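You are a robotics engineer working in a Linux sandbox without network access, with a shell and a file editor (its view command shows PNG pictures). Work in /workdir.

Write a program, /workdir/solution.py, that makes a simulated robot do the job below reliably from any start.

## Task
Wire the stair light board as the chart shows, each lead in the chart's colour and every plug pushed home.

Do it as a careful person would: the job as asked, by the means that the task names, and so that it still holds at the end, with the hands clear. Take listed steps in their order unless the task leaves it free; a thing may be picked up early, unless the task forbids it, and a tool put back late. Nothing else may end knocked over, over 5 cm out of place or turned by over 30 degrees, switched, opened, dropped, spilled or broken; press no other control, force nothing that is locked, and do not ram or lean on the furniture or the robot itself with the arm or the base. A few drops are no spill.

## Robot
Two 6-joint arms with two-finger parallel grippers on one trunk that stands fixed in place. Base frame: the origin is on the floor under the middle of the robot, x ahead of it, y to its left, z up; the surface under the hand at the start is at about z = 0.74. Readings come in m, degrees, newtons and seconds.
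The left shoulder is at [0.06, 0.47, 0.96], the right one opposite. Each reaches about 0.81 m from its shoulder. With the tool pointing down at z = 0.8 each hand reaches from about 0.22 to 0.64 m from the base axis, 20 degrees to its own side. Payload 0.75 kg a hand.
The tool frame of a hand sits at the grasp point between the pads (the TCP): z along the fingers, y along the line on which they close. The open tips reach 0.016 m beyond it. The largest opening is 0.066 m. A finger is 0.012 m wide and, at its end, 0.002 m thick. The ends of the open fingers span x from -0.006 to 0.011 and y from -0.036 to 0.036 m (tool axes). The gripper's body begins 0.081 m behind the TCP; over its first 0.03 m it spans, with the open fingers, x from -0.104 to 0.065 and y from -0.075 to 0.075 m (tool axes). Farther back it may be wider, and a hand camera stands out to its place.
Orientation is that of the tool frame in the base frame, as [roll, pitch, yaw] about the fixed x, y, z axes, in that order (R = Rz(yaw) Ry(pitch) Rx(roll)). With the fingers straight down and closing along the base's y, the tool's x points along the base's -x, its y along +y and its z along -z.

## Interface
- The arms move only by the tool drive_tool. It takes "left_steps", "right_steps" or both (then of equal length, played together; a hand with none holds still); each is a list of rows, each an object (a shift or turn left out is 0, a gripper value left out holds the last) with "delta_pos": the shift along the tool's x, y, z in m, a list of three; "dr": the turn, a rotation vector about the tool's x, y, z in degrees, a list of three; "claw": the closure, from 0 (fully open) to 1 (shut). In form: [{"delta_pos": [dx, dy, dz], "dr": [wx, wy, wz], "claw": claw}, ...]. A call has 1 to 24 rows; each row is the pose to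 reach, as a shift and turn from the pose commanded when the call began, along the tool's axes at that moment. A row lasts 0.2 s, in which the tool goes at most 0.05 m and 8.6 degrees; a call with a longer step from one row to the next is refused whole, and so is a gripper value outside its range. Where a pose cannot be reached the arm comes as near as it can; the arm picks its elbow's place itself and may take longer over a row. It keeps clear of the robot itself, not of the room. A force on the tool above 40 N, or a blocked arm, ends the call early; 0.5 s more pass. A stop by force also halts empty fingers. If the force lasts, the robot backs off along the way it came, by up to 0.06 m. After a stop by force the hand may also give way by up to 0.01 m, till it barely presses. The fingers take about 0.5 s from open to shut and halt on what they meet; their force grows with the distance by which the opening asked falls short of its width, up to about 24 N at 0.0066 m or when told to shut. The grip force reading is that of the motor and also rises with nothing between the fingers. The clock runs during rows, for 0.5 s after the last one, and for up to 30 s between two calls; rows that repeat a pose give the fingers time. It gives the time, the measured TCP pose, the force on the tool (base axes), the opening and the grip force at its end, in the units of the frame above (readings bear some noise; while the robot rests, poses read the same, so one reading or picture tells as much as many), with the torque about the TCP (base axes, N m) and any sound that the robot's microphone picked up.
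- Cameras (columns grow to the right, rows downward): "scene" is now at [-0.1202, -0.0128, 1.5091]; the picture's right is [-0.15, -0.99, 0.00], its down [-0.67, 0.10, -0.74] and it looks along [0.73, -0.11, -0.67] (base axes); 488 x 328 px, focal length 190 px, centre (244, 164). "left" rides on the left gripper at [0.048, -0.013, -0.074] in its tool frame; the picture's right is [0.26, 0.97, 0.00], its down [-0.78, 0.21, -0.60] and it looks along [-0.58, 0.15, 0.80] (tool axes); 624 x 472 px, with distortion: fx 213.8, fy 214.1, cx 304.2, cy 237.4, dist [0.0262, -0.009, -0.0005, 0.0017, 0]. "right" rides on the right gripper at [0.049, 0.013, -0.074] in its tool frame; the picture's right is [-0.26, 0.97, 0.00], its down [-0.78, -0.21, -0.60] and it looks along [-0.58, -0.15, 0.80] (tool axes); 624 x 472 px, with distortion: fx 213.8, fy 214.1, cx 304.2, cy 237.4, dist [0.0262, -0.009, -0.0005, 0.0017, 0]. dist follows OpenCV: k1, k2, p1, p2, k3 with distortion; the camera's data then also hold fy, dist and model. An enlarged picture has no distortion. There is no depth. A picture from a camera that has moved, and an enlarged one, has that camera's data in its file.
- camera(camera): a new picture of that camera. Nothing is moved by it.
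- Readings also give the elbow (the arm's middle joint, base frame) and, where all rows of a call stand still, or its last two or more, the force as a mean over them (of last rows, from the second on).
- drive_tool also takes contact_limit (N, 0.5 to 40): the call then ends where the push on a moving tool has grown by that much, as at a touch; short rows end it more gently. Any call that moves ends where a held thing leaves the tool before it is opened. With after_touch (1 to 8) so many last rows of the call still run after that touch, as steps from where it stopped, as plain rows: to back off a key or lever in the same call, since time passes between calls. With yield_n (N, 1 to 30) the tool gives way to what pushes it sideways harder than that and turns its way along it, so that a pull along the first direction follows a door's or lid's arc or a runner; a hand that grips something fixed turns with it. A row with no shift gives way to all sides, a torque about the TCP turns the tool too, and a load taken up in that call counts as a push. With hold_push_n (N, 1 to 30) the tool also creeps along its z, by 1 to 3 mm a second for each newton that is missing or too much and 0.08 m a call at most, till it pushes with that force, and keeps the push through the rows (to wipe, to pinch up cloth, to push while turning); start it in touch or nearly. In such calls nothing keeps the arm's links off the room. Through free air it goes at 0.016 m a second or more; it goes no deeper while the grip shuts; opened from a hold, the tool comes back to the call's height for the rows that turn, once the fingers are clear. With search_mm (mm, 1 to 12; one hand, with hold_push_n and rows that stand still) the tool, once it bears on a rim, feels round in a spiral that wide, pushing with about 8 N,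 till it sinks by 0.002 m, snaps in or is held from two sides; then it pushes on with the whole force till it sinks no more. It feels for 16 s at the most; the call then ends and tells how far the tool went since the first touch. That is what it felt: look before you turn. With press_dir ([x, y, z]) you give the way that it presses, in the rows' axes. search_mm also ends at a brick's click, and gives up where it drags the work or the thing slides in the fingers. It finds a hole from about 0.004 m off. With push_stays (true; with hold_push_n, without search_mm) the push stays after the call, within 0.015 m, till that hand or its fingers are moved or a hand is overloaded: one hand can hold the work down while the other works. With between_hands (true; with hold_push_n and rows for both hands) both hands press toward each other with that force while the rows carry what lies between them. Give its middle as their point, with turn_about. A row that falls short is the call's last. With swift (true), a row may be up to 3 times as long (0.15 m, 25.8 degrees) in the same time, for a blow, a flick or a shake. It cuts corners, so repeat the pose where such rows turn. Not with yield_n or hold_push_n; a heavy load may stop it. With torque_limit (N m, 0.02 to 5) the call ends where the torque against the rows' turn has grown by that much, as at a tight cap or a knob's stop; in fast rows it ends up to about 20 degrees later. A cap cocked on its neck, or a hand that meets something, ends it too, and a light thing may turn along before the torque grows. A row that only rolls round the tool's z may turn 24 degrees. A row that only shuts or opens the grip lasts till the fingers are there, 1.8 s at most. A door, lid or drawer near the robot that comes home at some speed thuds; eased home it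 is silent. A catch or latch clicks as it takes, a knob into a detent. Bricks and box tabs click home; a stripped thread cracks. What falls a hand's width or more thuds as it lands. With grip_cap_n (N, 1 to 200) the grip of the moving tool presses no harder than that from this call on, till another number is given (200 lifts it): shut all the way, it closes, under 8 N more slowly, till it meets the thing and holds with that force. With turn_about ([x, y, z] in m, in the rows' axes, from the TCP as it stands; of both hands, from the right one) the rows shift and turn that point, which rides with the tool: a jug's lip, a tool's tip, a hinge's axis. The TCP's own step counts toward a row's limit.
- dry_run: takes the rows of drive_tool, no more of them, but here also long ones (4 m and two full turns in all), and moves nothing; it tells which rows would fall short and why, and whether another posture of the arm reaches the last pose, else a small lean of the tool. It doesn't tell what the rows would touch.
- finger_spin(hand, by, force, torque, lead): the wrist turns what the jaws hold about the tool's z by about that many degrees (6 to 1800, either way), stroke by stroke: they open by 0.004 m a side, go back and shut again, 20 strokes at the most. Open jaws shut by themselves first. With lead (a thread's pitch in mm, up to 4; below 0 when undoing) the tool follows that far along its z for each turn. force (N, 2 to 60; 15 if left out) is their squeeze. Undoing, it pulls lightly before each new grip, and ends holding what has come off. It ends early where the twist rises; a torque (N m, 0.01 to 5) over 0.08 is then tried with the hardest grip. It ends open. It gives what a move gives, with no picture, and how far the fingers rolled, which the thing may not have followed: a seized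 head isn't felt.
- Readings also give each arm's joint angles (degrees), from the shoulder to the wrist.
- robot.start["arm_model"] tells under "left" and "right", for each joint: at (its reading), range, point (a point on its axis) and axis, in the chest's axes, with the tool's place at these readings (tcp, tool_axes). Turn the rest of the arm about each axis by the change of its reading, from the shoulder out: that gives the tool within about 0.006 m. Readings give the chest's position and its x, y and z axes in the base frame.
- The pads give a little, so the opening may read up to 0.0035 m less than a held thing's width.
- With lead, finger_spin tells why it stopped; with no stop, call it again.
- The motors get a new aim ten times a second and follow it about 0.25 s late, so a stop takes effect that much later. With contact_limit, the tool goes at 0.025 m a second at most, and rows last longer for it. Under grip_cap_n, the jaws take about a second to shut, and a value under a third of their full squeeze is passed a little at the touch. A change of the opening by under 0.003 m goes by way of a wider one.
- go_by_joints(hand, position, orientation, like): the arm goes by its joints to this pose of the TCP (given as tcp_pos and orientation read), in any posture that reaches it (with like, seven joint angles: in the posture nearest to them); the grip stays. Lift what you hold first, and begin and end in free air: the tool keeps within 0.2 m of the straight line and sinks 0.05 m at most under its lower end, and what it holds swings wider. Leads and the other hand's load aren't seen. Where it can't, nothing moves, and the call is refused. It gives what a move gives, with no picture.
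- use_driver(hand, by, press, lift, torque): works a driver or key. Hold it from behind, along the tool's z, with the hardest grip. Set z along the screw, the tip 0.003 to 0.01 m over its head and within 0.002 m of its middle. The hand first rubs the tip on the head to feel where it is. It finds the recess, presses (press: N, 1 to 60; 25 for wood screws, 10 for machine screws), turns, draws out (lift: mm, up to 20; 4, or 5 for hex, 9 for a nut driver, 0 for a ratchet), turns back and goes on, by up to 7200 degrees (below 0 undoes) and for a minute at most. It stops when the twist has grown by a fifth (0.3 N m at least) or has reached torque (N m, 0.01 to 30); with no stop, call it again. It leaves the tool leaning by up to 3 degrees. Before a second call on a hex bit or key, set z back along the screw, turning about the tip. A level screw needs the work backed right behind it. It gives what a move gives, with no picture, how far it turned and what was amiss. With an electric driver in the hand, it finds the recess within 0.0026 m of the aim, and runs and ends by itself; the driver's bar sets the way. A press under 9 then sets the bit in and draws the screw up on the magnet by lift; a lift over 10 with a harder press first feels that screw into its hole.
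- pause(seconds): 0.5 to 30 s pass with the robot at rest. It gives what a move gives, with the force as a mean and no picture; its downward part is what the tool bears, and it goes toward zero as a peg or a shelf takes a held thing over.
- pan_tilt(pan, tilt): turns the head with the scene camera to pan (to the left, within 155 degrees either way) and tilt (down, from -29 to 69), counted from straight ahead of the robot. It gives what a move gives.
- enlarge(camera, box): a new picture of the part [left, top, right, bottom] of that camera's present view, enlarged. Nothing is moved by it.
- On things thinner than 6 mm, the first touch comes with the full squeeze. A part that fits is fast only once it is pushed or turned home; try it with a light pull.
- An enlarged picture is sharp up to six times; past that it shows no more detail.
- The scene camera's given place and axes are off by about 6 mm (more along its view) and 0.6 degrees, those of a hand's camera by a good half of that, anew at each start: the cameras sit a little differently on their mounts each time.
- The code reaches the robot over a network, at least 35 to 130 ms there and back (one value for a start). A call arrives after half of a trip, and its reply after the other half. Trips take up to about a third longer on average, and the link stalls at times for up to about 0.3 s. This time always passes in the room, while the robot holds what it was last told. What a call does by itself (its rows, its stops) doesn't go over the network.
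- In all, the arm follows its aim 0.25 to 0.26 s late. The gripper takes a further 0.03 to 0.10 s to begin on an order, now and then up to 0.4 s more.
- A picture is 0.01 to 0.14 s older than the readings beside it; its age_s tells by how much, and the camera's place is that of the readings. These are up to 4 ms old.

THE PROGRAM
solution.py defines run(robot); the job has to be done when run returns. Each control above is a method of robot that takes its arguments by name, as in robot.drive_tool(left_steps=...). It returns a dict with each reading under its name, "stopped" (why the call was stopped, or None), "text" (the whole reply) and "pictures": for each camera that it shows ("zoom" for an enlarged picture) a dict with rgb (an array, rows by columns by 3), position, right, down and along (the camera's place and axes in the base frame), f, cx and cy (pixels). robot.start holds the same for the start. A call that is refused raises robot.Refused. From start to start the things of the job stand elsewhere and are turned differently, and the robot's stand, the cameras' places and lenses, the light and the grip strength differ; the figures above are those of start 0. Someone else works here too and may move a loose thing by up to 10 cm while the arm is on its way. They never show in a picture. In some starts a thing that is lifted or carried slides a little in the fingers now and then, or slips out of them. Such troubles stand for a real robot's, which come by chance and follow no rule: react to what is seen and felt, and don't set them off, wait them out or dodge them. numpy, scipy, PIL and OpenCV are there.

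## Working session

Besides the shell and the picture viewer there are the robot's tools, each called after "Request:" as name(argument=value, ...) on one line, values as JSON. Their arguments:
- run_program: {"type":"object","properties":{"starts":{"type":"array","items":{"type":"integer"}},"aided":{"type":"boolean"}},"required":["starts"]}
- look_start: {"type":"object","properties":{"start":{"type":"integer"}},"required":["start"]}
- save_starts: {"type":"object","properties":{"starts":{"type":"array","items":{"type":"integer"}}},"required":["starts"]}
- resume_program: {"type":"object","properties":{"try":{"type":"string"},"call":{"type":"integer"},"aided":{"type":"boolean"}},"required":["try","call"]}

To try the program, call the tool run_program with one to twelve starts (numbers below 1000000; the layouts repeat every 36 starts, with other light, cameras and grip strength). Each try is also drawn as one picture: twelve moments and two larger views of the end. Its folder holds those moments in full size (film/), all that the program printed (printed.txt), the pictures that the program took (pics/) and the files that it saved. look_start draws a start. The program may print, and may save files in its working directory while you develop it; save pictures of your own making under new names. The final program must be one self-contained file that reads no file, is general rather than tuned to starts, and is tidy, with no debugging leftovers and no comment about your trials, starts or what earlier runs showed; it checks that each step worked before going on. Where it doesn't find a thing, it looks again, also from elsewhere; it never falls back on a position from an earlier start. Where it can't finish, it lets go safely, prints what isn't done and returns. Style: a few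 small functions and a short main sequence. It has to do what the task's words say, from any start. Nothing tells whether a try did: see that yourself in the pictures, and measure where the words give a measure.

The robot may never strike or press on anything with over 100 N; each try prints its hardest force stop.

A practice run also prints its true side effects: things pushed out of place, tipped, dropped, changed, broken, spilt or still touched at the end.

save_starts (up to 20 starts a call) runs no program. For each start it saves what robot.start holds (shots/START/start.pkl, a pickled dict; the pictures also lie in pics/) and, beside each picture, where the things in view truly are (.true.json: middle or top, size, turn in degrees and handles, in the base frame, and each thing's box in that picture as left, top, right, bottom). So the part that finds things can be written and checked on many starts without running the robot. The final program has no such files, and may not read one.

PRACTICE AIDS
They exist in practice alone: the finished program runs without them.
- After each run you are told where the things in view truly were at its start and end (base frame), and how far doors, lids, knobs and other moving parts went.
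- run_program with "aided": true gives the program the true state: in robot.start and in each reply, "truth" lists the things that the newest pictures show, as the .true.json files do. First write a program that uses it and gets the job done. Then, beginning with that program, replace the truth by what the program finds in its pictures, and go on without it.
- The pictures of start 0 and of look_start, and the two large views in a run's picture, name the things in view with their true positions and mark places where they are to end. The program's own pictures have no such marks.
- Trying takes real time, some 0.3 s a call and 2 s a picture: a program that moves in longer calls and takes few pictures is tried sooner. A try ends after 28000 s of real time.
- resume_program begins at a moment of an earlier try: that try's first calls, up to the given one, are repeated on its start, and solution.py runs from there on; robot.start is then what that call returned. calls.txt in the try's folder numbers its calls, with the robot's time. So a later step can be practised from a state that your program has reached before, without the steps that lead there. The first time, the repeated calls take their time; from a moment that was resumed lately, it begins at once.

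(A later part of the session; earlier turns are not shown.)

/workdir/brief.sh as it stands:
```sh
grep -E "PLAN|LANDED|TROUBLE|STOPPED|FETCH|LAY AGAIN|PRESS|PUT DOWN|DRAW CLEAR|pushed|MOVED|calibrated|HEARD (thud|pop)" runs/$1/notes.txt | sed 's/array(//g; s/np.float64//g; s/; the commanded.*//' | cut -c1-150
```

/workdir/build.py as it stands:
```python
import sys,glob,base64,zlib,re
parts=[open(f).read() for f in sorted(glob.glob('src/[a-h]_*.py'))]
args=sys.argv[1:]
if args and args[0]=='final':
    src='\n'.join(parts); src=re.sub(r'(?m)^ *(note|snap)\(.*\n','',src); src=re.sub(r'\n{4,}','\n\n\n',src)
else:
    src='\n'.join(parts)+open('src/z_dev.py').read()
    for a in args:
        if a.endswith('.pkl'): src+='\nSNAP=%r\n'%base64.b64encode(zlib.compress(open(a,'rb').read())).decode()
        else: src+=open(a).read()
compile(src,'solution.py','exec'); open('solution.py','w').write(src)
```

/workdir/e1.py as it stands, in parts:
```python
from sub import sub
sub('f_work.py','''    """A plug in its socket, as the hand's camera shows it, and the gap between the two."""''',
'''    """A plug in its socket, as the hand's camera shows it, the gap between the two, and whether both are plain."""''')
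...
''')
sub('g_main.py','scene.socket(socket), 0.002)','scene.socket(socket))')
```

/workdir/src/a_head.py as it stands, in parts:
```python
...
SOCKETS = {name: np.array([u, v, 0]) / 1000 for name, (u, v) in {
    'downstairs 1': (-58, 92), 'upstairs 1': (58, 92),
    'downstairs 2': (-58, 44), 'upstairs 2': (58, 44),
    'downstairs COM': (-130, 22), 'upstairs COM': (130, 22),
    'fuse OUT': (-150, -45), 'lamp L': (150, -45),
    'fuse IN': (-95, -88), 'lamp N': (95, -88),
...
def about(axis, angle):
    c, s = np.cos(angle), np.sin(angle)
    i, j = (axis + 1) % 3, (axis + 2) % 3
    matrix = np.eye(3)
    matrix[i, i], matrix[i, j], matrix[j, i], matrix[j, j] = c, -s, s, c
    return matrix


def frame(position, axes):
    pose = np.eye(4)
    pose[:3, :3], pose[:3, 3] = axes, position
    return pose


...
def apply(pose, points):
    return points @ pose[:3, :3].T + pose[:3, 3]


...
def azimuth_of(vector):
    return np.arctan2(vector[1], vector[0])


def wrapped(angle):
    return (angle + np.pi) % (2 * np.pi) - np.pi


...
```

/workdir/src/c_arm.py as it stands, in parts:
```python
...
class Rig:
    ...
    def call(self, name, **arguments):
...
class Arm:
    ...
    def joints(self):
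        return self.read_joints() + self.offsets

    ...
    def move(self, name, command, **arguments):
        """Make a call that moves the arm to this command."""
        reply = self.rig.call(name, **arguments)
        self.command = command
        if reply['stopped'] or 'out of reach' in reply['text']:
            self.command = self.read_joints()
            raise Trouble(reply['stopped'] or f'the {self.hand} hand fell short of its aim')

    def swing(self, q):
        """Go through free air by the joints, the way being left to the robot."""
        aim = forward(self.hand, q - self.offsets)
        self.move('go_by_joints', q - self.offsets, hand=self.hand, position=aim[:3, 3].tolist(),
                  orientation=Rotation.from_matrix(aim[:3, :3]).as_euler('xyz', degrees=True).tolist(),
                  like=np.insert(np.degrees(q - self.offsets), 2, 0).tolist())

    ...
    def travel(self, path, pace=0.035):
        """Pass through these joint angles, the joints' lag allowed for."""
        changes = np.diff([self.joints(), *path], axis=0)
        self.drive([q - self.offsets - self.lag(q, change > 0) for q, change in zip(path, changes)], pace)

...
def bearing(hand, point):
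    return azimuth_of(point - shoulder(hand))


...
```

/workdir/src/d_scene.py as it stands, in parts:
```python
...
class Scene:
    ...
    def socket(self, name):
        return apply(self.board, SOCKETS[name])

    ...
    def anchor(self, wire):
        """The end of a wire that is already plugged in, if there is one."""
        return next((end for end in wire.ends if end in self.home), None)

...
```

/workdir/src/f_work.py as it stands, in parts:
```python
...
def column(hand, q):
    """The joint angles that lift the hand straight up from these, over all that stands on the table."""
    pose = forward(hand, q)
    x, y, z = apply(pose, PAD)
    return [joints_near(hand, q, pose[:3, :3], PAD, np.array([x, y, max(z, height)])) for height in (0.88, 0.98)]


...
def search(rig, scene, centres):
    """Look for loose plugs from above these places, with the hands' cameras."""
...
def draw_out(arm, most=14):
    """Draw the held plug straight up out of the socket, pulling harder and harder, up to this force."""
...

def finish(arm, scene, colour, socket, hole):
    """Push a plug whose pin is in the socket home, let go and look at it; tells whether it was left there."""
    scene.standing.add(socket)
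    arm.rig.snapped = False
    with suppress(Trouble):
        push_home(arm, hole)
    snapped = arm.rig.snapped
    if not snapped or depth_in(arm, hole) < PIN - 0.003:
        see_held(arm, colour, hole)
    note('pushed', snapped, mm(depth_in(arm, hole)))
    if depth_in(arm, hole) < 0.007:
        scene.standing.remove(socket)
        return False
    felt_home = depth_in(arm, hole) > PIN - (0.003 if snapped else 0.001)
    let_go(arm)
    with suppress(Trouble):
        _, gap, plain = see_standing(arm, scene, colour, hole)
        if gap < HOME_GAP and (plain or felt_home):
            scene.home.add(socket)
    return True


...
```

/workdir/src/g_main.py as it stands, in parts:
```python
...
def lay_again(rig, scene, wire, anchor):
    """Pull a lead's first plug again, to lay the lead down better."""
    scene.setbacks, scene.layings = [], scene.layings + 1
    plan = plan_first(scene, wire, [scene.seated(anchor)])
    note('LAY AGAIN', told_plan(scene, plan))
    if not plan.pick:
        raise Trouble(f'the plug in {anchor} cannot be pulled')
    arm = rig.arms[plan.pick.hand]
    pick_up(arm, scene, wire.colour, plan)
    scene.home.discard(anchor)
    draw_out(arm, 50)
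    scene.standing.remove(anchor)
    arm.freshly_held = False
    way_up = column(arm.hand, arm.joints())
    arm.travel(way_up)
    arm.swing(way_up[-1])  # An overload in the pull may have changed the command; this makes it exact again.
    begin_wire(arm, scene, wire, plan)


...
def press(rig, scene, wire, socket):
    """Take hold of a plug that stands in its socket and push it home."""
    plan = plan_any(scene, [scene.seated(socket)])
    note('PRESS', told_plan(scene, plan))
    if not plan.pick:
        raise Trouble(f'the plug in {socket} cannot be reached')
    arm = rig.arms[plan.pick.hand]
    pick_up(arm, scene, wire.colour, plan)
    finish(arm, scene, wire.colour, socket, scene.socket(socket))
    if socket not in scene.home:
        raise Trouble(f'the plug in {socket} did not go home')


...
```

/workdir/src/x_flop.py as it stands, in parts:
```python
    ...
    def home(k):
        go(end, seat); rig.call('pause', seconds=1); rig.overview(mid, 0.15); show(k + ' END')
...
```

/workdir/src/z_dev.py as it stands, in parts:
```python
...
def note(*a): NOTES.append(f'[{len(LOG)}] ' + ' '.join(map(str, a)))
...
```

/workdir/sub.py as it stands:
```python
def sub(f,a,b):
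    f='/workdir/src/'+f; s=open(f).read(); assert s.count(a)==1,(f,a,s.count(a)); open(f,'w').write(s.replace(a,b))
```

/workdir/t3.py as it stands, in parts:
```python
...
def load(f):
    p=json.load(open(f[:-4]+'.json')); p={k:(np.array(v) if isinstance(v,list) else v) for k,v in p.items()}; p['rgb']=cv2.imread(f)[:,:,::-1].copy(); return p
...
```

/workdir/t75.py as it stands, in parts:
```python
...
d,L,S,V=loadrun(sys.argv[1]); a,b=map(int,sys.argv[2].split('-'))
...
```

View /workdir/v/a.png

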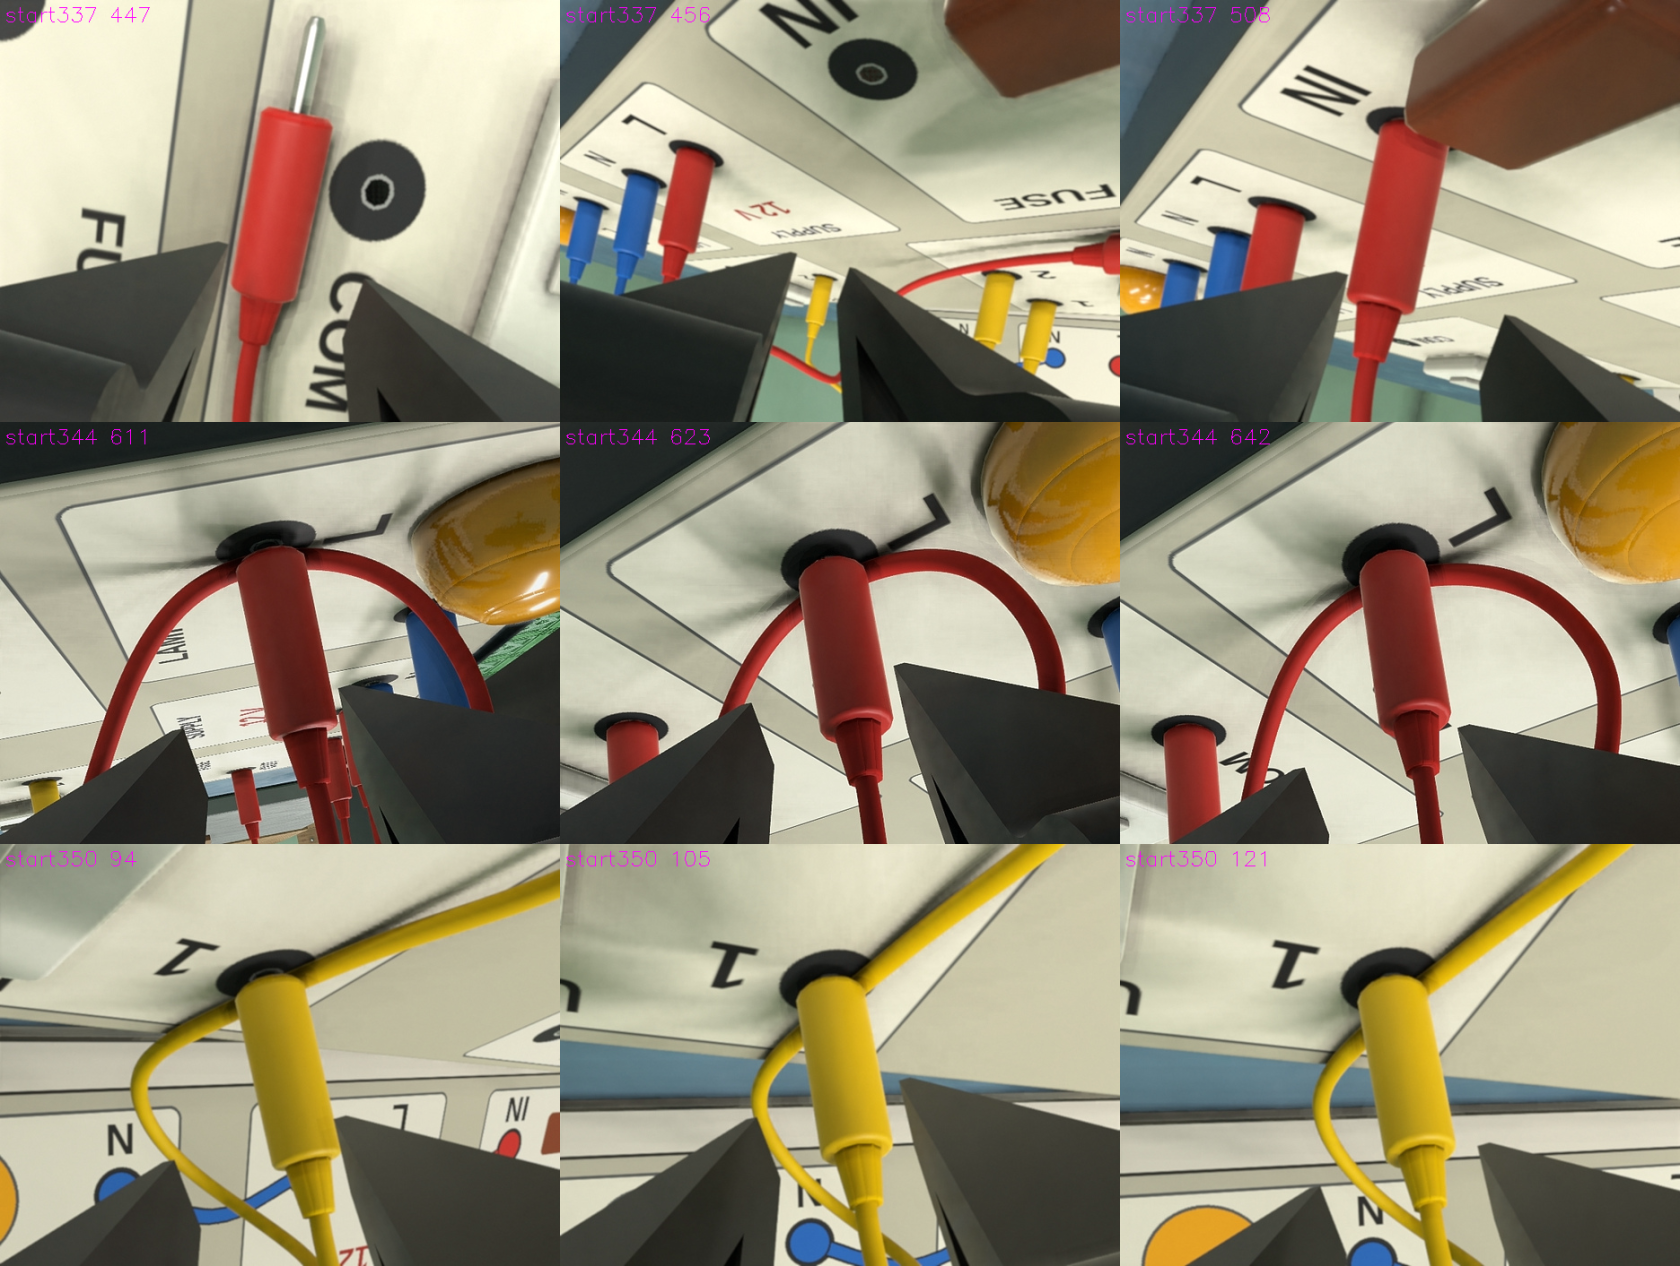

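```bash
cd /workdir && cat src/c_arm.py
```

```text
# ---------------------------------------------------------------- the arms

class Rig:
    """The robot with its latest readings."""

    def __init__(self, robot):
        self.robot, self.readings = robot, dict(robot.start)
        self.lenses = dict(robot.start['pictures'])
        self.arms = {hand: Arm(self, hand) for hand in HANDS}
        self.scene_mount = np.eye(4)
        self.snapped = False

    def call(self, name, **arguments):
        try:
            reply = getattr(self.robot, name)(**arguments)
        except self.robot.Refused as refusal:
            raise Trouble(f'{name} was refused: {refusal}') from None
        self.readings.update(reply)
        self.snapped |= 'snap' in str(reply.get('heard'))
        return reply

    def enlarge(self, camera, pose, points, margin):
        """An enlarged picture round some points, for a camera that is about at this pose."""
        lens = self.lenses[camera]
        size = np.array(lens['rgb'].shape[1::-1])
        local = apply(inv(pose), np.atleast_2d(points))
        depth = np.maximum(local[:, 2:], 0.03)
        pixels = lens['f'] * local[:, :2] / depth + [lens['cx'], lens['cy']]
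        low, high = (pixels - lens['f'] * margin / depth).min(0), (pixels + lens['f'] * margin / depth).max(0)
        low, high = np.clip(low, 0, size), np.clip(high, 0, size)
        half = size / 2 * np.clip(((high - low) / size).max(), 1 / 6, 1)
        middle = np.clip((low + high) / 2, half, size - half)
        box = np.round(np.r_[middle - half, middle + half]).astype(int).tolist()
        return self.call('enlarge', camera=camera, box=box)['pictures']['zoom']

    def overview(self, points, margin):
        picture = self.enlarge('scene', camera_pose(self.lenses['scene']) @ self.scene_mount, points, margin)
        return View(picture, camera_pose(picture) @ self.scene_mount)


class Arm:
    """One arm. Poses are true ones: the readings put right by the joint offsets and the camera's seat."""

    # How far a joint gives for each newton metre.
    GIVE = np.radians(0.21)

    def __init__(self, rig, hand):
        self.rig, self.hand = rig, hand
        self.offsets, self.mount = np.zeros(6), np.eye(4)
        self.camera = inv(self.read_pose()) @ camera_pose(rig.lenses[hand])
        self.command = self.read_joints()
        self.held, self.freshly_held = None, False

    @property
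    def other(self):
        return next(arm for arm in self.rig.arms.values() if arm is not self)

    def reading(self, name):
        return self.rig.readings[f'{self.hand}_{name}']

    def read_pose(self):
        return frame(self.reading('tcp_pos'),
                     Rotation.from_euler('xyz', self.reading('orientation'), degrees=True).as_matrix())

    def read_joints(self):
        return np.radians(np.delete(self.reading('joint angles'), 2))

    def joints(self):
        return self.read_joints() + self.offsets

    def lag(self, q, rising):
        """How far the joints stay above their command, from weight and friction, as their angles rise or fall."""
        reach = norm((forward(self.hand, q)[:3, 3] - shoulder(self.hand))[:2])
        return np.radians(np.where(rising, [-0.12, 0.45, -0.08, 0, 0, 0], [0.12, 0.1 + 3.1 * reach, 0.48, 0, 0, 0]))

    def correction(self, q, offsets):
        return forward(self.hand, q + offsets) @ inv(forward(self.hand, q))

    def pose(self):
        return self.correction(self.read_joints(), self.offsets) @ self.read_pose()

    def look(self, points, margin):
        time.sleep(0.3)  # A picture is a little older than the readings beside it, so the arm has to be at rest.
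        picture = self.rig.enlarge(self.hand, self.pose() @ self.camera @ self.mount, points, margin)
        return View(picture, self.correction(self.read_joints(), self.offsets) @ camera_pose(picture) @ self.mount)

    def pose_in(self, view):
        return view.pose @ inv(self.camera @ self.mount)

    def move(self, name, command, **arguments):
        """Make a call that moves the arm to this command."""
        reply = self.rig.call(name, **arguments)
        self.command = command
        if reply['stopped'] or 'out of reach' in reply['text']:
            self.command = self.read_joints()
            raise Trouble(reply['stopped'] or f'the {self.hand} hand fell short of its aim')

    def swing(self, q):
        """Go through free air by the joints, the way being left to the robot."""
        aim = forward(self.hand, q - self.offsets)
        self.move('go_by_joints', q - self.offsets, hand=self.hand, position=aim[:3, 3].tolist(),
                  orientation=Rotation.from_matrix(aim[:3, :3]).as_euler('xyz', degrees=True).tolist(),
                  like=np.insert(np.degrees(q - self.offsets), 2, 0).tolist())

    def drive(self, commands, pace):
        """Pass through these joint commands, by at most `pace` metres a row."""
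        rows = [self.command]
        for command in commands:
            change = command - rows[-1]
            poses = [forward(self.hand, rows[-1] + part * change) for part in np.linspace(0, 1, 9)]
            steps = [inv(a) @ b for a, b in zip(poses, poses[1:])]
            count = 8 * max(max(norm(s[:3, 3]) / pace, norm(turn_of(s[:3, :3])) / 0.13) for s in steps)
            rows += list(np.linspace(rows[-1], command, int(count) + 2)[1:])
        for first in range(1, len(rows), 24):
            start = inv(forward(self.hand, self.command))
            steps = [start @ forward(self.hand, row) for row in rows[first:first + 24]]
            self.move('drive_tool', rows[first + len(steps) - 1], **{f'{self.hand}_steps': [
                {'delta_pos': s[:3, 3].tolist(), 'dr': np.degrees(turn_of(s[:3, :3])).tolist()} for s in steps]})

    def travel(self, path, pace=0.035):
        """Pass through these joint angles, the joints' lag allowed for."""
        changes = np.diff([self.joints(), *path], axis=0)
        self.drive([q - self.offsets - self.lag(q, change > 0) for q, change in zip(path, changes)], pace)

    def steer(self, axes, point, place, touching=False):
        """One correcting step for a point of the tool; in touch, the arm is left to rise by itself."""
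        change = joint_step(self.hand, self.joints(), self.pose(), axes, point, place)
        slack = self.read_joints() - self.command - self.lag(self.joints(), change > 0)
        taken_up = np.array([1, change[1] > 0 or not touching, 1, 0, 0, 0]) * (np.abs(change) > 0.0008)
        self.drive([self.command + change + slack * taken_up * (slack * change > 0)], 0.012)

    def bear(self, axes, point, place, force):
        """Step toward a place and bear straight down with this force there, or pull straight up."""
        q = self.joints()
        change = joint_step(self.hand, q, self.pose(), axes, point, place)
        heights = np.array([apply(forward(self.hand, q + 1e-5 * step), point)[2] for step in np.eye(6)])
        levers = (heights - apply(forward(self.hand, q), point)[2]) / 1e-5
        self.drive([self.read_joints() + change - self.lag(q, change > 0) - force * levers * self.GIVE], 0.025)

    def settle(self, axes, point, place, across, upward):
        """Steer till the point is within these distances of its place, but no lower once something bears the hand."""
        for _ in range(4):
            here = apply(self.pose(), point)
            if self.reading('force')[2] > 16:
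                place = np.r_[place[:2], max(place[2], here[2])]
            if norm((here - place) / [across, across, upward]) > 1:
                self.steer(axes, point, place)

    def relax(self):
        """Take back a push."""
        q = self.read_joints()
        self.drive([q - (self.lag(q, True) + self.lag(q, False)) / 2], 0.02)

    def grip(self, width, force=200):
        self.rig.call('drive_tool', **{f'{self.hand}_steps': [{'claw': 1 - width / 0.066}]}, grip_cap_n=force)


def hand_pose(position, azimuth, lean):
    """The hand leaning so that its fingers point toward the azimuth, the camera on the underside.

    With a lean below zero they point the other way and the camera is on top.
    """
    return frame(position, about(2, azimuth) @ about(1, np.pi - lean))


def shoulder(hand):
    return apply(MIRROR[hand], SHOULDER)


def bearing(hand, point):
    return azimuth_of(point - shoulder(hand))


# Out of the way and out of the overview, with the hand's camera on the board.
PARKED = inverse('right', hand_pose([0.3, -0.43, 1.1], 1.1, 0.85))


# ---------------------------------------------------------------- calibration

def flat_on_table(plane, view, z):
    """The level pose at this height that looks, in the picture, like the given one."""
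    origin, along = view.on_level(view.project(apply(plane, np.array([[0, 0, 0], [0.1, 0, 0]]))), z)
    return frame(origin, about(2, azimuth_of(along - origin)))


def find_board(rig):
    for tilt in (50, 42, 58):
        rig.call('pan_tilt', pan=0, tilt=tilt)
        rig.lenses['scene'] = rig.call('camera', camera='scene')['pictures']['scene']
        middle = frame([0.45, 0, BOARD_Z], about(2, -np.pi / 2))
        view = rig.overview(middle[:3, 3], 0.24)
        sight = sight_sockets(view, middle, dark_discs, 0.3, range(-40, 41, 3))
        if sight and len(sight[1]) >= 9:
            return flat_on_table(sight[0], view, BOARD_Z)
    raise Trouble('the board was not found')


def survey_poses(arm, board):
    """Poses of many kinds from which the hand's camera sees the board's sockets."""
    middle = board[:3, 3]
    side = 1 if arm.hand == 'left' else -1
    for swing, lean, roll in ((0, 15, 0), (35, 35, 0), (-35, 30, -60), (0, 30, -150), (0, 10, -90),
                              (0, 10, 80), (10, 35, 140), (0, -10, 0)):
        pose = hand_pose([0, 0, 0], bearing(arm.hand, middle) + side * np.radians(swing), np.radians(lean))
        pose = pose @ nudge([0, 0, 0, 0, 0, side * np.radians(roll)])
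        sight = pose[:3, :3] @ unit(np.array([-0.2, 0, 1]))
        eye = middle + sight * 0.19 / sight[2]
        for back in np.arange(0, 0.2, 0.02):
            pose[:3, 3] = eye - pose[:3, :3] @ arm.camera[:3, 3] - back * level(bearing(arm.hand, middle))
            q = inverse(arm.hand, pose)
            if leeway(q) > 3 and abs(q[4]) > 0.3 and pose[0, 3] < middle[0] + 0.06:
                yield q
                break


def calibrate(rig, board):
    """Fit the joint offsets, the cameras' seats and the board's place to pictures of the sockets."""
    shots = []
    for arm in rig.arms.values():
        for q in (*survey_poses(arm, board), PARKED):
            with suppress(Trouble):
                arm.swing(q)
            shots.append((arm, arm.read_joints(), arm.look(apply(board, SOCKET_POINTS), 0.035)))
    shots.append((None, None, rig.overview(apply(board, SOCKET_POINTS), 0.03)))
    per_arm = [0.035] * 6 + [0.004] * 3 + [0.006] * 3
    spread = np.array([0.03, 0.03, 0.001, 0.05] + [0.007] * 3 + [0.012] * 3 + per_arm * 2)

    def unpack(x):
        x = x * spread
        return (board @ nudge([*x[:3], 0, 0, x[3]]), nudge(x[4:10]),
                {hand: (part[:6], nudge(part[6:])) for hand, part in zip(HANDS, (x[10:22], x[22:]))})

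    def views(x):
        _, scene_mount, parts = unpack(x)
        return [view.at(arm.correction(q, parts[arm.hand][0]) @ view.pose @ parts[arm.hand][1] if arm
                        else view.pose @ scene_mount) for arm, q, view in shots]

    def misfit(x):
        place = unpack(x)[0]
        return np.concatenate([0.5 * x] + [(view.project(apply(place, sight[1])) - sight[2]).ravel() * (1 if arm else 3)
                                           for (arm, *_), view, sight in zip(shots, views(x), sights) if sight])

    x = np.zeros(len(spread))
    for farthest in (0.06, 0.03):
        sights = [sight_sockets(view, unpack(x)[0], dark_discs, farthest) for view in views(x)]
        x = least_squares(misfit, x, loss='soft_l1').x
    seen_by = [arm for (arm, *_), sight in zip(shots, sights) if sight]
    if None not in seen_by or any(seen_by.count(arm) < 4 for arm in rig.arms.values()):
        raise Trouble('too few pictures showed the sockets')
    place, rig.scene_mount, parts = unpack(x)
    for hand, arm in rig.arms.items():
        arm.offsets, arm.mount = parts[hand]
    note('calibrated', len(seen_by), len(shots), np.std(misfit(x)[len(spread):]), place[:3, 3], np.degrees(np.arctan2(place[1, 0], place[0, 0])), {h: (np.degrees(a.offsets).round(2), (1000 * a.mount[:3, 3]).round(1)) for h, a in rig.arms.items()})
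    return place
```

```bash
cd /workdir && cat t75.py; cat > t93.py <<'E'
import pickle,glob,collections,re
c=collections.Counter()
for f in sorted(glob.glob('runs/04*_start*/log.pkl')):
    L=pickle.load(open(f,'rb'))
    for i,e in enumerate(L):
        name,args,rep=e[:3]
        if 'grip_cap_n' in args:
            k=(re.sub(r'[\d.]+','#',str(rep.get('stopped')))[:80],'out of reach' in rep.get('text',''))
            c[k]+=1
            if k!=('None',False): print(f,i,k)
print(c)
E
python3 t93.py
```

```text
from dev import *
d,L,S,V=loadrun(sys.argv[1]); a,b=map(int,sys.argv[2].split('-'))
for n in range(a,b+1):
    name,k,r,c=L[n-1]
    if name in('drive_tool','go_by_joints'):
        h=k.get('hand') or ('left' if 'left_steps' in k else 'right'); st=k.get(h+'_steps',[{}])
        print(n,name[:5],h,len(st),np.round(1000*np.array(st[-1].get('delta_pos',[0])),1),np.round(1000*np.array(r[h+'_tcp_pos']),1),r[h+'_force'],r[h+'_width'],r[h+'_joint angles'],(r['stopped'] or '')[:50])
runs/044_start337/log.pkl 452 ('stopped in row # (left hand): the force on the tool passed its limit at # N (the', False)
Counter({('None', False): 3589, ('stopped in row # (left hand): the force on the tool passed its limit at # N (the', False): 1})
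```

```bash
cd /workdir && cat > e2.py <<'E'
from sub import sub
sub('c_arm.py','''        self.rig.call('drive_tool', **{f'{self.hand}_steps': [{'claw': 1 - width / 0.066}]}, grip_cap_n=force)
''','''        """Set the opening; a stop by force halts the fingers, so they are then told again."""
        steps = {f'{self.hand}_steps': [{'claw': 1 - width / 0.066}]}
        for _ in range(2):
            with suppress(Trouble):
                return self.move('drive_tool', self.command, grip_cap_n=force, **steps)
''')
sub('f_work.py','''def finish(arm, scene, colour, socket, hole):''','''def unplug(arm, scene, wire, socket):
    """Pull the held plug out of its socket and lift it, less high if the lead's other plug is in."""
    scene.home.discard(socket)
    draw_out(arm, 50)
    scene.standing.remove(socket)
    arm.freshly_held = False
    way_up = column(arm.hand, arm.joints())[:1 if scene.anchor(wire) else 2]
    arm.travel(way_up)
    arm.swing(way_up[-1])  # An overload in the pull may have changed the command; this makes it exact again.


def finish(arm, scene, colour, socket, hole):''')
sub('g_main.py','''    scene.home.discard(anchor)
    draw_out(arm, 50)
    scene.standing.remove(anchor)
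    arm.freshly_held = False
    way_up = column(arm.hand, arm.joints())
    arm.travel(way_up)
    arm.swing(way_up[-1])  # An overload in the pull may have changed the command; this makes it exact again.
''','''    unplug(arm, scene, wire, anchor)
''')
sub('g_main.py','''    """Take hold of a plug that stands in its socket and push it home."""''','''    """Take hold of a plug that stands in its socket and push it home; if that keeps failing, take it out again."""''')
sub('g_main.py','''    finish(arm, scene, wire.colour, socket, scene.socket(socket))
''','''    if len(scene.setbacks) > 2:
        scene.setbacks = []
        return unplug(arm, scene, wire, socket)
    finish(arm, scene, wire.colour, socket, scene.socket(socket))
''')
E
python3 e2.py
cat > src/x_pull.py <<'E'
MAXTROUBLE, MAXCALLS = 9, 480
_plug_in, _forced = plug_in, set()


def plug_in(arm, scene, colour, plan):
    _plug_in(arm, scene, colour, plan)
    wire = next(w for w in scene.wires if plan.socket in w.ends)
    if scene.home.issuperset(wire.ends) and wire not in _forced:
        _forced.add(wire)
        scene.home.discard(plan.socket)
        scene.setbacks = [(None, None)] * 3
        note('FORCED PULL')


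_lay_wires = lay_wires


def lay_wires(rig, scene):
    if scene.board[0, 3] > 0.4:
        scene.wires = scene.wires[::-1]
    _lay_wires(rig, scene)
E
python3 build.py final && python3 lint.py; python3 build.py src/x_pull.py
cat > t94.py <<'E'
exec(open('dev.py').read())
import re,glob,collections
rows=[]
for f in sorted(glob.glob('runs/0[34]*_start*/notes.txt')):
    tag=f.split('/')[1]
    if int(tag[:3])<33: continue
    plan=None; g=[]; B=None
    def close(d):
        global plan
        if plan: rows.append((plan,tag,d,list(g)))
        plan=None
    for l in open(f):
        m=re.search(r'calibrated \d+ \d+ \S+ \[(.*?)\] (\S+)',l)
        if m: B=frame(np.array(m[1].split(),float),about(2,np.radians(float(m[2]))))
        m=re.search(r'standing .*\] ([\d.]+) ([\d.]+) gap (-?[\d.]+)',l)
        if m: g.append(float(m[3]))
        m=re.search(r'(PLAN|LAY AGAIN) ([\d.]+) (\w+) .* -> (.*) b(\d+) sw(-?\d+) \(.*\) L\[(.*)\]',l)
        if m and B is not None:
            close(None)
            s=apply(B,SOCKETS[m[4]]); L=apply(B,np.r_[np.array(m[7].split(),float)/1000,0])
            a=np.degrees(wrapped(azimuth_of(L-s)-bearing(m[3],s)-np.radians(int(m[6]))))
            plan=(m[4],m[3],int(m[5]),int(m[6]),round(a)); g=[]
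        m=re.search(r'LANDED \(array\(\[(.*)\]\), np.float64\((.*)\), np.float64\((.*)\)\)',l)
        if m: close(float(m[2]))
for lo in range(0,150,15):
    v=[r for r in rows if lo<=abs(r[0][4])<lo+15]
    print(lo,len(v),'short',sum(bool(r[3]) and 1<r[3][0]<4 for r in v),'near',sum(r[2] is not None and r[2]<65 for r in v),'none',sum(r[2] is None for r in v))
for r in rows:
    if (r[3] and 1<r[3][0]<4) or r[2] is None or r[2]<65: print(r[0],r[1],r[2],r[3][:3])
E
python3 t94.py
```

```text
unused ['run', '__init__', '__init__', '__init__', '__init__']
undefined set()
1903 lines
0 21 short 0 near 0 none 0
15 19 short 0 near 0 none 6
30 50 short 1 near 1 none 0
45 58 short 0 near 2 none 5
60 65 short 0 near 1 none 5
75 141 short 4 near 7 none 7
90 125 short 6 near 7 none 6
105 53 short 9 near 1 none 4
120 4 short 0 near 0 none 0
135 0 short 0 near 0 none 0
('lamp N', 'right', 30, 45, -92) 033_start56 None [-0.6, -0.4]
('upstairs 1', 'right', 55, 15, 112) 034_start36 56.1 [0.1]
('supply L', 'left', 55, 15, 101) 034_start39 None []
('supply N', 'right', 30, 15, -84) 034_start47 None [-0.5]
('supply N', 'right', 35, 30, -79) 034_start47 None []
('supply N', 'right', 45, 45, -94) 034_start47 34.5 [3.7, 3.0, 2.9]
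('downstairs 1', 'left', 55, 0, -71) 034_start58 None []
('downstairs 1', 'left', 50, -15, -36) 034_start58 84.7 [1.4, 1.1, 0.2]
('upstairs 1', 'right', 55, 15, 108) 034_start62 74.6 [3.5, 3.5, 1.0]
('fuse OUT', 'left', 55, 0, 112) 034_start71 None []
('supply N', 'right', 35, 15, -84) 038_start155 None []
('upstairs 2', 'right', 35, 0, 65) 038_start155 None [-0.2, 0.4]
('upstairs 2', 'right', 35, 0, 45) 038_start155 62.5 [0.3, 0.1]
('supply N', 'right', 35, 15, -104) 038_start163 41.8 [-0.6]
('supply L', 'left', 45, 0, 95) 038_start74 43.3 [-0.1]
('fuse OUT', 'left', 55, 15, 83) 038_start74 None []
('supply L', 'left', 50, 15, 78) 038_start84 60.5 [0.2]
('supply N', 'right', 30, 0, -100) 038_start86 None [-0.3]
('supply N', 'right', 35, 15, -84) 040_start155 45.4 [0.0]
('upstairs 1', 'right', 55, 0, 69) 040_start155 None []
('supply L', 'left', 55, 15, 101) 040_start301 42.0 [2.8, 2.4, 0.0]
('supply L', 'left', 55, 15, 101) 041_start301 54.2 [0.0]
('upstairs 1', 'right', 55, 15, 108) 041_start314 69.5 [3.5, 3.4, 2.5]
('upstairs COM', 'right', 50, 0, -114) 041_start318 108.2 [2.3, 2.2, 0.2]
('supply N', 'right', 50, 0, -53) 041_start318 None []
('lamp N', 'right', 35, 15, -15) 041_start320 None []
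('lamp N', 'right', 35, 15, -15) 041_start320 None []
('lamp N', 'right', 55, 45, -45) 041_start320 None []
('fuse IN', 'left', 55, 0, -29) 041_start321 None []
('upstairs 1', 'right', 50, 15, 108) 042_start314 None [3.1, 3.1, 3.6]
('upstairs 1', 'right', 40, 15, 108) 042_start314 95.0 [3.6, 0.4]
('lamp N', 'right', 35, 15, -15) 042_start320 None []
('lamp N', 'right', 35, 15, -15) 042_start320 None []
('lamp N', 'right', 35, 15, -15) 042_start320 None []
('fuse OUT', 'left', 55, 15, 97) 042_start323 None []
('downstairs COM', 'left', 55, 0, -53) 042_start323 None []
('fuse OUT', 'left', 55, 15, 84) 042_start326 None []
('lamp L', 'left', 55, 60, -98) 042_start326 None []
('upstairs 2', 'right', 55, 0, 76) 042_start329 26.6 [5.0, 5.1, 0.5]
('supply L', 'left', 55, 15, 85) 043_start318 34.9 [2.4, 2.3, 1.5]
('supply L', 'left', 45, 0, 95) 043_start326 None [2.7, 3.0, 2.6]
('supply L', 'left', 35, 15, 80) 043_start326 96.8 [2.6, 2.4, -0.2]
('fuse OUT', 'left', 55, 15, 84) 043_start326 None []
('fuse IN', 'left', 55, 0, -42) 043_start332 62.4 [0.0]
('supply N', 'right', 55, 0, -88) 043_start334 62.7 [0.1]
('supply N', 'right', 35, 30, -79) 043_start335 23.6 [0.2]
('upstairs 2', 'right', 40, 15, 50) 043_start335 None [-0.0, 0.3, -0.2]
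('upstairs 2', 'right', 45, 15, 50) 043_start335 33.3 [-0.0]
('supply L', 'left', 55, 15, 101) 043_start337 46.1 [3.6, 3.2, 1.3]
('supply L', 'left', 55, 15, 85) 044_start318 56.5 [-0.0]
('fuse OUT', 'left', 55, 15, 93) 044_start318 127.1 [1.6, 1.4, -0.0]
('supply L', 'left', 55, 15, 101) 044_start337 48.7 [0.0]
('supply N', 'right', 30, -15, -85) 044_start338 None [2.1, 2.1, 2.2]
('supply N', 'right', 30, -15, -85) 044_start338 99.4 [2.0, 2.1, -0.0]
('supply L', 'left', 35, -30, 71) 044_start343 None []
('supply L', 'left', 35, -45, 92) 044_start344 115.8 [3.2, 3.1, 3.3]
('supply N', 'right', 45, 30, -69) 044_start346 None []
('supply N', 'right', 40, 30, -69) 044_start346 27.5 [-0.7]
('supply L', 'left', 30, 0, 105) 044_start346 None [2.8, 2.9, 2.9]
('supply L', 'left', 30, 0, 105) 044_start346 89.1 [2.9, -0.2]
('upstairs COM', 'right', 55, 0, 53) 044_start347 None []
('upstairs 1', 'right', 55, 15, 108) 044_start350 None [2.3, 2.4, 2.3]
('upstairs 1', 'right', 40, 45, 118) 044_start350 78.6 [2.5, 0.1]
```

Request:
run_program(starts=[344,345], aided=true)

```text
start 344: the program ran to its end; ended at 614 s after 489 calls; force stops 0; side effects: none; picture: runs/045_start344/film.png
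truly, at the start (base frame, m): red lead middle [0.374, 0.296, 0.743]; red plug middle [0.29, 0.3, 0.746], turned -78.0 degrees; red plug middle [0.299, 0.259, 0.746], turned -78.0 degrees; red lead middle [0.356, -0.18, 0.743]; red plug middle [0.273, -0.195, 0.746], turned -65.0 degrees; red plug middle [0.291, -0.233, 0.746], turned -65.0 degrees; yellow lead middle [0.457, 0.351, 0.743]; yellow plug middle [0.379, 0.38, 0.746], turned -96.0 degrees; yellow plug middle [0.374, 0.339, 0.746], turned -96.0 degrees; yellow lead middle [0.532, -0.208, 0.743]; yellow plug middle [0.454, -0.178, 0.746], turned -96.0 degrees; red lead middle [0.458, 0.43, 0.743]; red plug middle [0.389, 0.478, 0.746], turned -110.0 degrees; red plug middle [0.375, 0.438, 0.746], turned -110.0 degrees; blue lead middle [0.423, -0.383, 0.743]; blue plug middle [0.34, -0.37, 0.746], turned -85.0 degrees
truly, at the end (base frame, m): red lead middle [0.23, 0.121, 0.819]; red plug middle [0.239, 0.058, 0.789], turned -174.0 degrees; red plug middle [0.237, 0.131, 0.789], turned -156.0 degrees; red lead middle [0.356, -0.18, 0.743]; red plug middle [0.273, -0.195, 0.746], turned -65.0 degrees; red plug middle [0.291, -0.233, 0.746], turned -65.0 degrees; yellow lead middle [0.439, 0.041, 0.799]; yellow plug middle [0.418, 0.098, 0.789], turned -129.0 degrees; yellow plug middle [0.355, -0.026, 0.782], turned -66.0 degrees; yellow lead middle [0.532, -0.208, 0.743]; yellow plug middle [0.454, -0.178, 0.746], turned -96.0 degrees; yellow plug middle [0.45, -0.22, 0.746], turned -96.0 degrees; red lead middle [0.458, 0.43, 0.743]; red plug middle [0.389, 0.478, 0.746], turned -110.0 degrees; red plug middle [0.375, 0.438, 0.746], turned -110.0 degrees; blue lead middle [0.22, -0.025, 0.837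]
red lead: the red plug is not where it was seen
blue lead: the blue plug has slipped in the fingers
~~~~~~~~^^^^^^^^^^^^^^^^^^
  File "solution.py", line 1873, in lay_wire
    snap(rig, scene)
    ~~~~^^^^^^^^^^^^
  File "solution.py", line 1996, in snap
    if sum('TROUBLE' in n for n in NOTES) >= MAXTROUBLE or len(LOG) > MAXCALLS: raise SystemError('dev limit')
                                                                                ^^^^^^^^^^^^^^^^^^^^^^^^^^^^^^
SystemError: dev limit

3 troubles 489 calls 1059 s

start 345: the program ran to its end; ended at 610 s after 500 calls; force stops 0; side effects: none; picture: runs/045_start345/film.png
truly, at the start (base frame, m): red lead middle [0.627, 0.099, 0.743]; red plug middle [0.562, 0.152, 0.746], turned -115.0 degrees; red plug middle [0.544, 0.114, 0.746], turned -115.0 degrees; red lead middle [0.519, -0.419, 0.743]; red plug middle [0.435, -0.418, 0.746], turned -76.0 degrees; red plug middle [0.445, -0.459, 0.746], turned -76.0 degrees; yellow lead middle [0.415, 0.141, 0.743]; yellow plug middle [0.35, 0.192, 0.746], turned -113.0 degrees; yellow plug middle [0.333, 0.154, 0.746], turned -113.0 degrees; yellow lead middle [0.423, -0.351, 0.743]; yellow plug middle [0.343, -0.326, 0.746], turned -92.0 degrees; yellow plug middle [0.341, -0.368, 0.746], turned -92.0 degrees; red lead middle [0.427, 0.281, 0.743]; red plug middle [0.357, 0.326, 0.746], turned -108.0 degrees; red plug middle [0.344, 0.286, 0.746], turned -108.0 degrees; blue lead middle [0.642, -0.503, 0.743]
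truly, at the end (base frame, m): red lead middle [0.422, -0.062, 0.858]; red plug middle [0.393, -0.025, 0.789], turned -136.0 degrees; red plug middle [0.396, -0.098, 0.789], turned -14.0 degrees; red lead middle [0.468, -0.239, 0.855]; red plug middle [0.513, -0.244, 0.789], turned -58.0 degrees; red plug middle [0.447, -0.268, 0.789], turned 150.0 degrees; yellow lead middle [0.415, 0.141, 0.743]; yellow plug middle [0.35, 0.192, 0.746], turned -113.0 degrees; yellow plug middle [0.333, 0.154, 0.746], turned -113.0 degrees; yellow lead middle [0.423, -0.351, 0.743]; yellow plug middle [0.343, -0.326, 0.746], turned -92.0 degrees; yellow plug middle [0.341, -0.368, 0.746], turned -92.0 degrees; red lead middle [0.478, 0.054, 0.846]; red plug middle [0.433, 0.032, 0.789], turned -145.0 degrees; red plug middle [0.501, 0.015, 0.789], turned 49.0 degrees; blue lead middle [0.642, -0.503, 0.743]
~~~~~~~~^^^^^^^^^^^^^^^^^^
  File "solution.py", line 1873, in lay_wire
    snap(rig, scene)
    ~~~~^^^^^^^^^^^^
  File "solution.py", line 1996, in snap
    if sum('TROUBLE' in n for n in NOTES) >= MAXTROUBLE or len(LOG) > MAXCALLS: raise SystemError('dev limit')
                                                                                ^^^^^^^^^^^^^^^^^^^^^^^^^^^^^^
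SystemError: dev limit

1 troubles 500 calls 1014 s
```

```bash
cd /workdir && for s in 344 345; do echo == $s; grep "PLAN\|TROUBLE\|FETCH\|LAY AGAIN\|PUT DOWN\|PRESS\|LANDED\|STOP\|FORCED" runs/045_start$s/notes.txt | sed 's/np.float64//g; s/array//' | cut -c1-120; done; cp -r src old/src_045; python3 build.py final && python3 lint.py && cp solution.py old/final_045.py; grep -n "note(\|truth\|told\|snap(\|open(\|pickle\|traceback\|MAX" solution.py; awk 'length>120' solution.py | wc -l; grep -n "#" solution.py | cut -c1-170; sed -n 1,40p solution.py
```

```text
== 344
[51] PLAN 6.2 left [0.29  0.303 0.746] th70 g0 (0.3) -> supply L b35 sw-45 (4.6) L[19. 20.]
[95] LANDED (([30. , 67.2,  6. ]), (163.8), (111.0))
[95] PLAN 4.5 left [0.389 0.011 0.781] th70 g0 (0.7) -> fuse IN b50 sw-60 (3.4)
[140] FORCED PULL
[148] PRESS 14.5 left [0.232 0.133 0.79 ] th35 g90 (14.5)
[166] PUT DOWN 22.2 left [ 0.344 -0.033  0.781] th70 g0 (2.3)
[179] LANDED (([ 39., -16.,   6.]), (94.6), (112.0))
[179] PLAN 16.5 left [0.306 0.    0.781] th70 g0 (0.7) -> fuse IN b50 sw-60 (15.4)
[185] TROUBLE the red plug is not where it was seen
[193] LANDED (([ 10.7, -17. ,   6. ]), (78.4), (121.0))
[193] PLAN 18.4 left [0.304 0.029 0.781] th90 g8 (1.3) -> fuse IN b55 sw-60 (15.7)
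[235] PLAN 6.3 right [ 0.34  -0.408  0.746] th70 g0 (0.3) -> supply N b35 sw30 (4.6) L[-16.  21.]
[280] LANDED (([-35.1,  18.9,   6. ]), (121.4), (83.0))
[280] PLAN 5.5 right [0.339 0.075 0.781] th80 g8 (1.3) -> lamp N b35 sw45 (2.0)
[315] TROUBLE the blue plug has slipped in the fingers
[318] PUT DOWN 6.9 right [ 0.325 -0.061  0.781] th80 g0 (0.1)
[331] LANDED (([ 92.1, -42.1,   6. ]), (84.0), (97.0))
[331] PLAN 4.7 right [ 0.28  -0.053  0.781] th70 g0 (0.8) -> lamp N b50 sw60 (3.4)
[367] FORCED PULL
[375] PRESS 14.0 right [ 0.234 -0.057  0.79 ] th35 g90 (14.0)
[394] PUT DOWN 20.2 right [ 0.323 -0.016  0.781] th70 g0 (0.9)
[407] LANDED (([ 59.6, -16.5,   6. ]), (81.0), (107.0))
[407] PLAN 17.6 right [ 0.305 -0.02   0.781] th80 g0 (1.4) -> lamp N b35 sw45 (14.0)
[450] PLAN 2.2 left [0.378 0.381 0.746] th70 g0 (0.3) -> downstairs 1 b50 sw0 (1.4) L[41. 33.]
    if sum('TROUBLE' in n for n in NOTES) >= MAXTROUBLE or len(LOG) > MAXCALLS: raise SystemError('dev limit')
== 345
[49] PLAN 2.4 left [0.365 0.322 0.746] th70 g0 (0.4) -> fuse OUT b55 sw0 (1.8) L[-36. -30.]
[91] LANDED (([ -10.1, -104.2,    6. ]), (152.0), (-62.0))
[91] PLAN 2.0 right [ 0.383 -0.114  0.783] th80 g0 (0.2) -> downstairs COM b55 sw15 (0.7)
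[122] FORCED PULL
[130] PRESS 12.2 right [0.503 0.012 0.792] th35 g90 (12.2)
[153] STOPPED stopped in row 1 (right hand): the arm was blocked; the commanded pose is now the measured one
[159] PUT DOWN 19.2 right [ 0.41  -0.114  0.783] th70 g0 (2.4)
[172] LANDED (([-12.2, -69. ,   6. ]), (140.1), (-67.0))
[172] PLAN 14.1 right [ 0.418 -0.11   0.783] th80 g0 (0.2) -> downstairs COM b55 sw15 (12.7)
[211] PLAN 2.2 right [ 0.442 -0.421  0.746] th70 g0 (0.4) -> upstairs COM b45 sw15 (1.1) L[16.  7.]
[254] LANDED (([39.5,  5.3,  6. ]), (92.2), (-140.0))
[254] PLAN 1.7 right [ 0.495 -0.158  0.783] th80 g0 (0.3) -> lamp L b55 sw0 (0.8)
[289] FORCED PULL
[297] PRESS 5.3 right [ 0.449 -0.271  0.792] th45 g90 (5.3)
[319] PUT DOWN 16.9 right [ 0.536 -0.13   0.783] th70 g8 (3.6)
[335] LANDED (([36.2, 36.8,  6. ]), (95.1), (163.0))
[335] PLAN 8.5 right [ 0.526 -0.154  0.783] th90 g8 (1.3) -> lamp L b50 sw30 (5.4)
[382] PLAN 5.7 left [0.57  0.147 0.746] th100 g8 (1.8) -> fuse IN b55 sw0 (1.6) L[-17.  -3.]
[432] PRESS 0.2 left [ 0.395 -0.028  0.792] th35 g90 (0.2)
[462] LANDED (([ 79.1, -85.7,   6. ]), (174.3), (-30.0))
[462] PLAN 3.0 right [ 0.405 -0.202  0.783] th60 g0 (2.7) -> supply L b50 sw0 (0.2)
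[492] FORCED PULL
    if sum('TROUBLE' in n for n in NOTES) >= MAXTROUBLE or len(LOG) > MAXCALLS: raise SystemError('dev limit')
unused ['run', '__init__', '__init__', '__init__', '__init__']
undefined set()
1903 lines
627:        """Set the opening; a stop by force halts the fingers, so they are then told again."""
0
23:# The board in its own frame: x to its right, y to its back, z up from the middle of its face.
35:# A plug: a round body with the pin at its front and the cable at its back.
44:# ---------------------------------------------------------------- geometry
110:# ---------------------------------------------------------------- kinematics
170:# ---------------------------------------------------------------- pictures
277:# ---------------------------------------------------------------- finding the board
344:# ---------------------------------------------------------------- finding plugs
473:# ---------------------------------------------------------------- the arms
516:    # How far a joint gives for each newton metre.
555:        time.sleep(0.3)  # A picture is a little older than the readings beside it, so the arm has to be at rest.
650:# Out of the way and out of the overview, with the hand's camera on the board.
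654:# ---------------------------------------------------------------- calibration
732:# ---------------------------------------------------------------- the chart
787:# ---------------------------------------------------------------- the table
789:# What stands on the board: middle, half size and height, with room to spare over the rockers.
1030:# ---------------------------------------------------------------- planning
1036:# Where the free plug's pin hangs when a lead is held by its other plug.
1049:# The right hand with some room round it: fingers, rail, the two cameras and the body.
1226:        # A loop that is begun at its outer end gets a twist that topples it toward the stand.
1282:# ---------------------------------------------------------------- picking up and carrying
1345:    if share < 0.2 and rim > 0.45:  # The socket is in plain view, and empty.
1524:# ---------------------------------------------------------------- plugging in
1673:    arm.swing(way_up[-1])  # An overload in the pull may have changed the command; this makes it exact again.
1713:        # A pin that is stopped by the rim but seems to be below it is that much nearer to the camera than it looks.
1719:# ---------------------------------------------------------------- the job
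1813:    if half_in and len(filled) == 1 and scene.setbacks:  # The lead's own cable may lie under the plug.
"""Wire the stair light board as its chart shows.

The hands and cameras are first calibrated on the board's sockets. Then each plug is picked up,
tipped in the fingers until it can stand upright under a slanting hand, lined up with its socket
by the hand's camera and pushed home.
"""
import copy
import itertools
import time
from contextlib import suppress
from typing import Callable, NamedTuple

import cv2
import numpy as np
from scipy import ndimage
from scipy.optimize import least_squares
from scipy.spatial.transform import Rotation

UP = np.array([0.0, 0.0, 1.0])
HANDS, COLOURS = ('left', 'right'), ('red', 'yellow', 'blue')
TABLE_Z, BOARD_Z = 0.74, 0.776

# The board in its own frame: x to its right, y to its back, z up from the middle of its face.
BOARD_HALF = np.array([0.18, 0.12])
DISC_RADIUS = 0.0086
SOCKETS = {name: np.array([u, v, 0]) / 1000 for name, (u, v) in {
    'downstairs 1': (-58, 92), 'upstairs 1': (58, 92),
    'downstairs 2': (-58, 44), 'upstairs 2': (58, 44),
    'downstairs COM': (-130, 22), 'upstairs COM': (130, 22),
    'fuse OUT': (-150, -45), 'lamp L': (150, -45),
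    'fuse IN': (-95, -88), 'lamp N': (95, -88),
    'supply L': (-22, -88), 'supply N': (22, -88)}.items()}
SOCKET_POINTS = np.array(list(SOCKETS.values()))

# A plug: a round body with the pin at its front and the cable at its back.
RADIUS, BODY, PIN = 0.006, 0.030, 0.014
BODY_PROFILE = ((0.015, 0.0049), (0.014, 0.006), (-0.0141, 0.006), (-0.015, 0.0051))


class Trouble(Exception):
```

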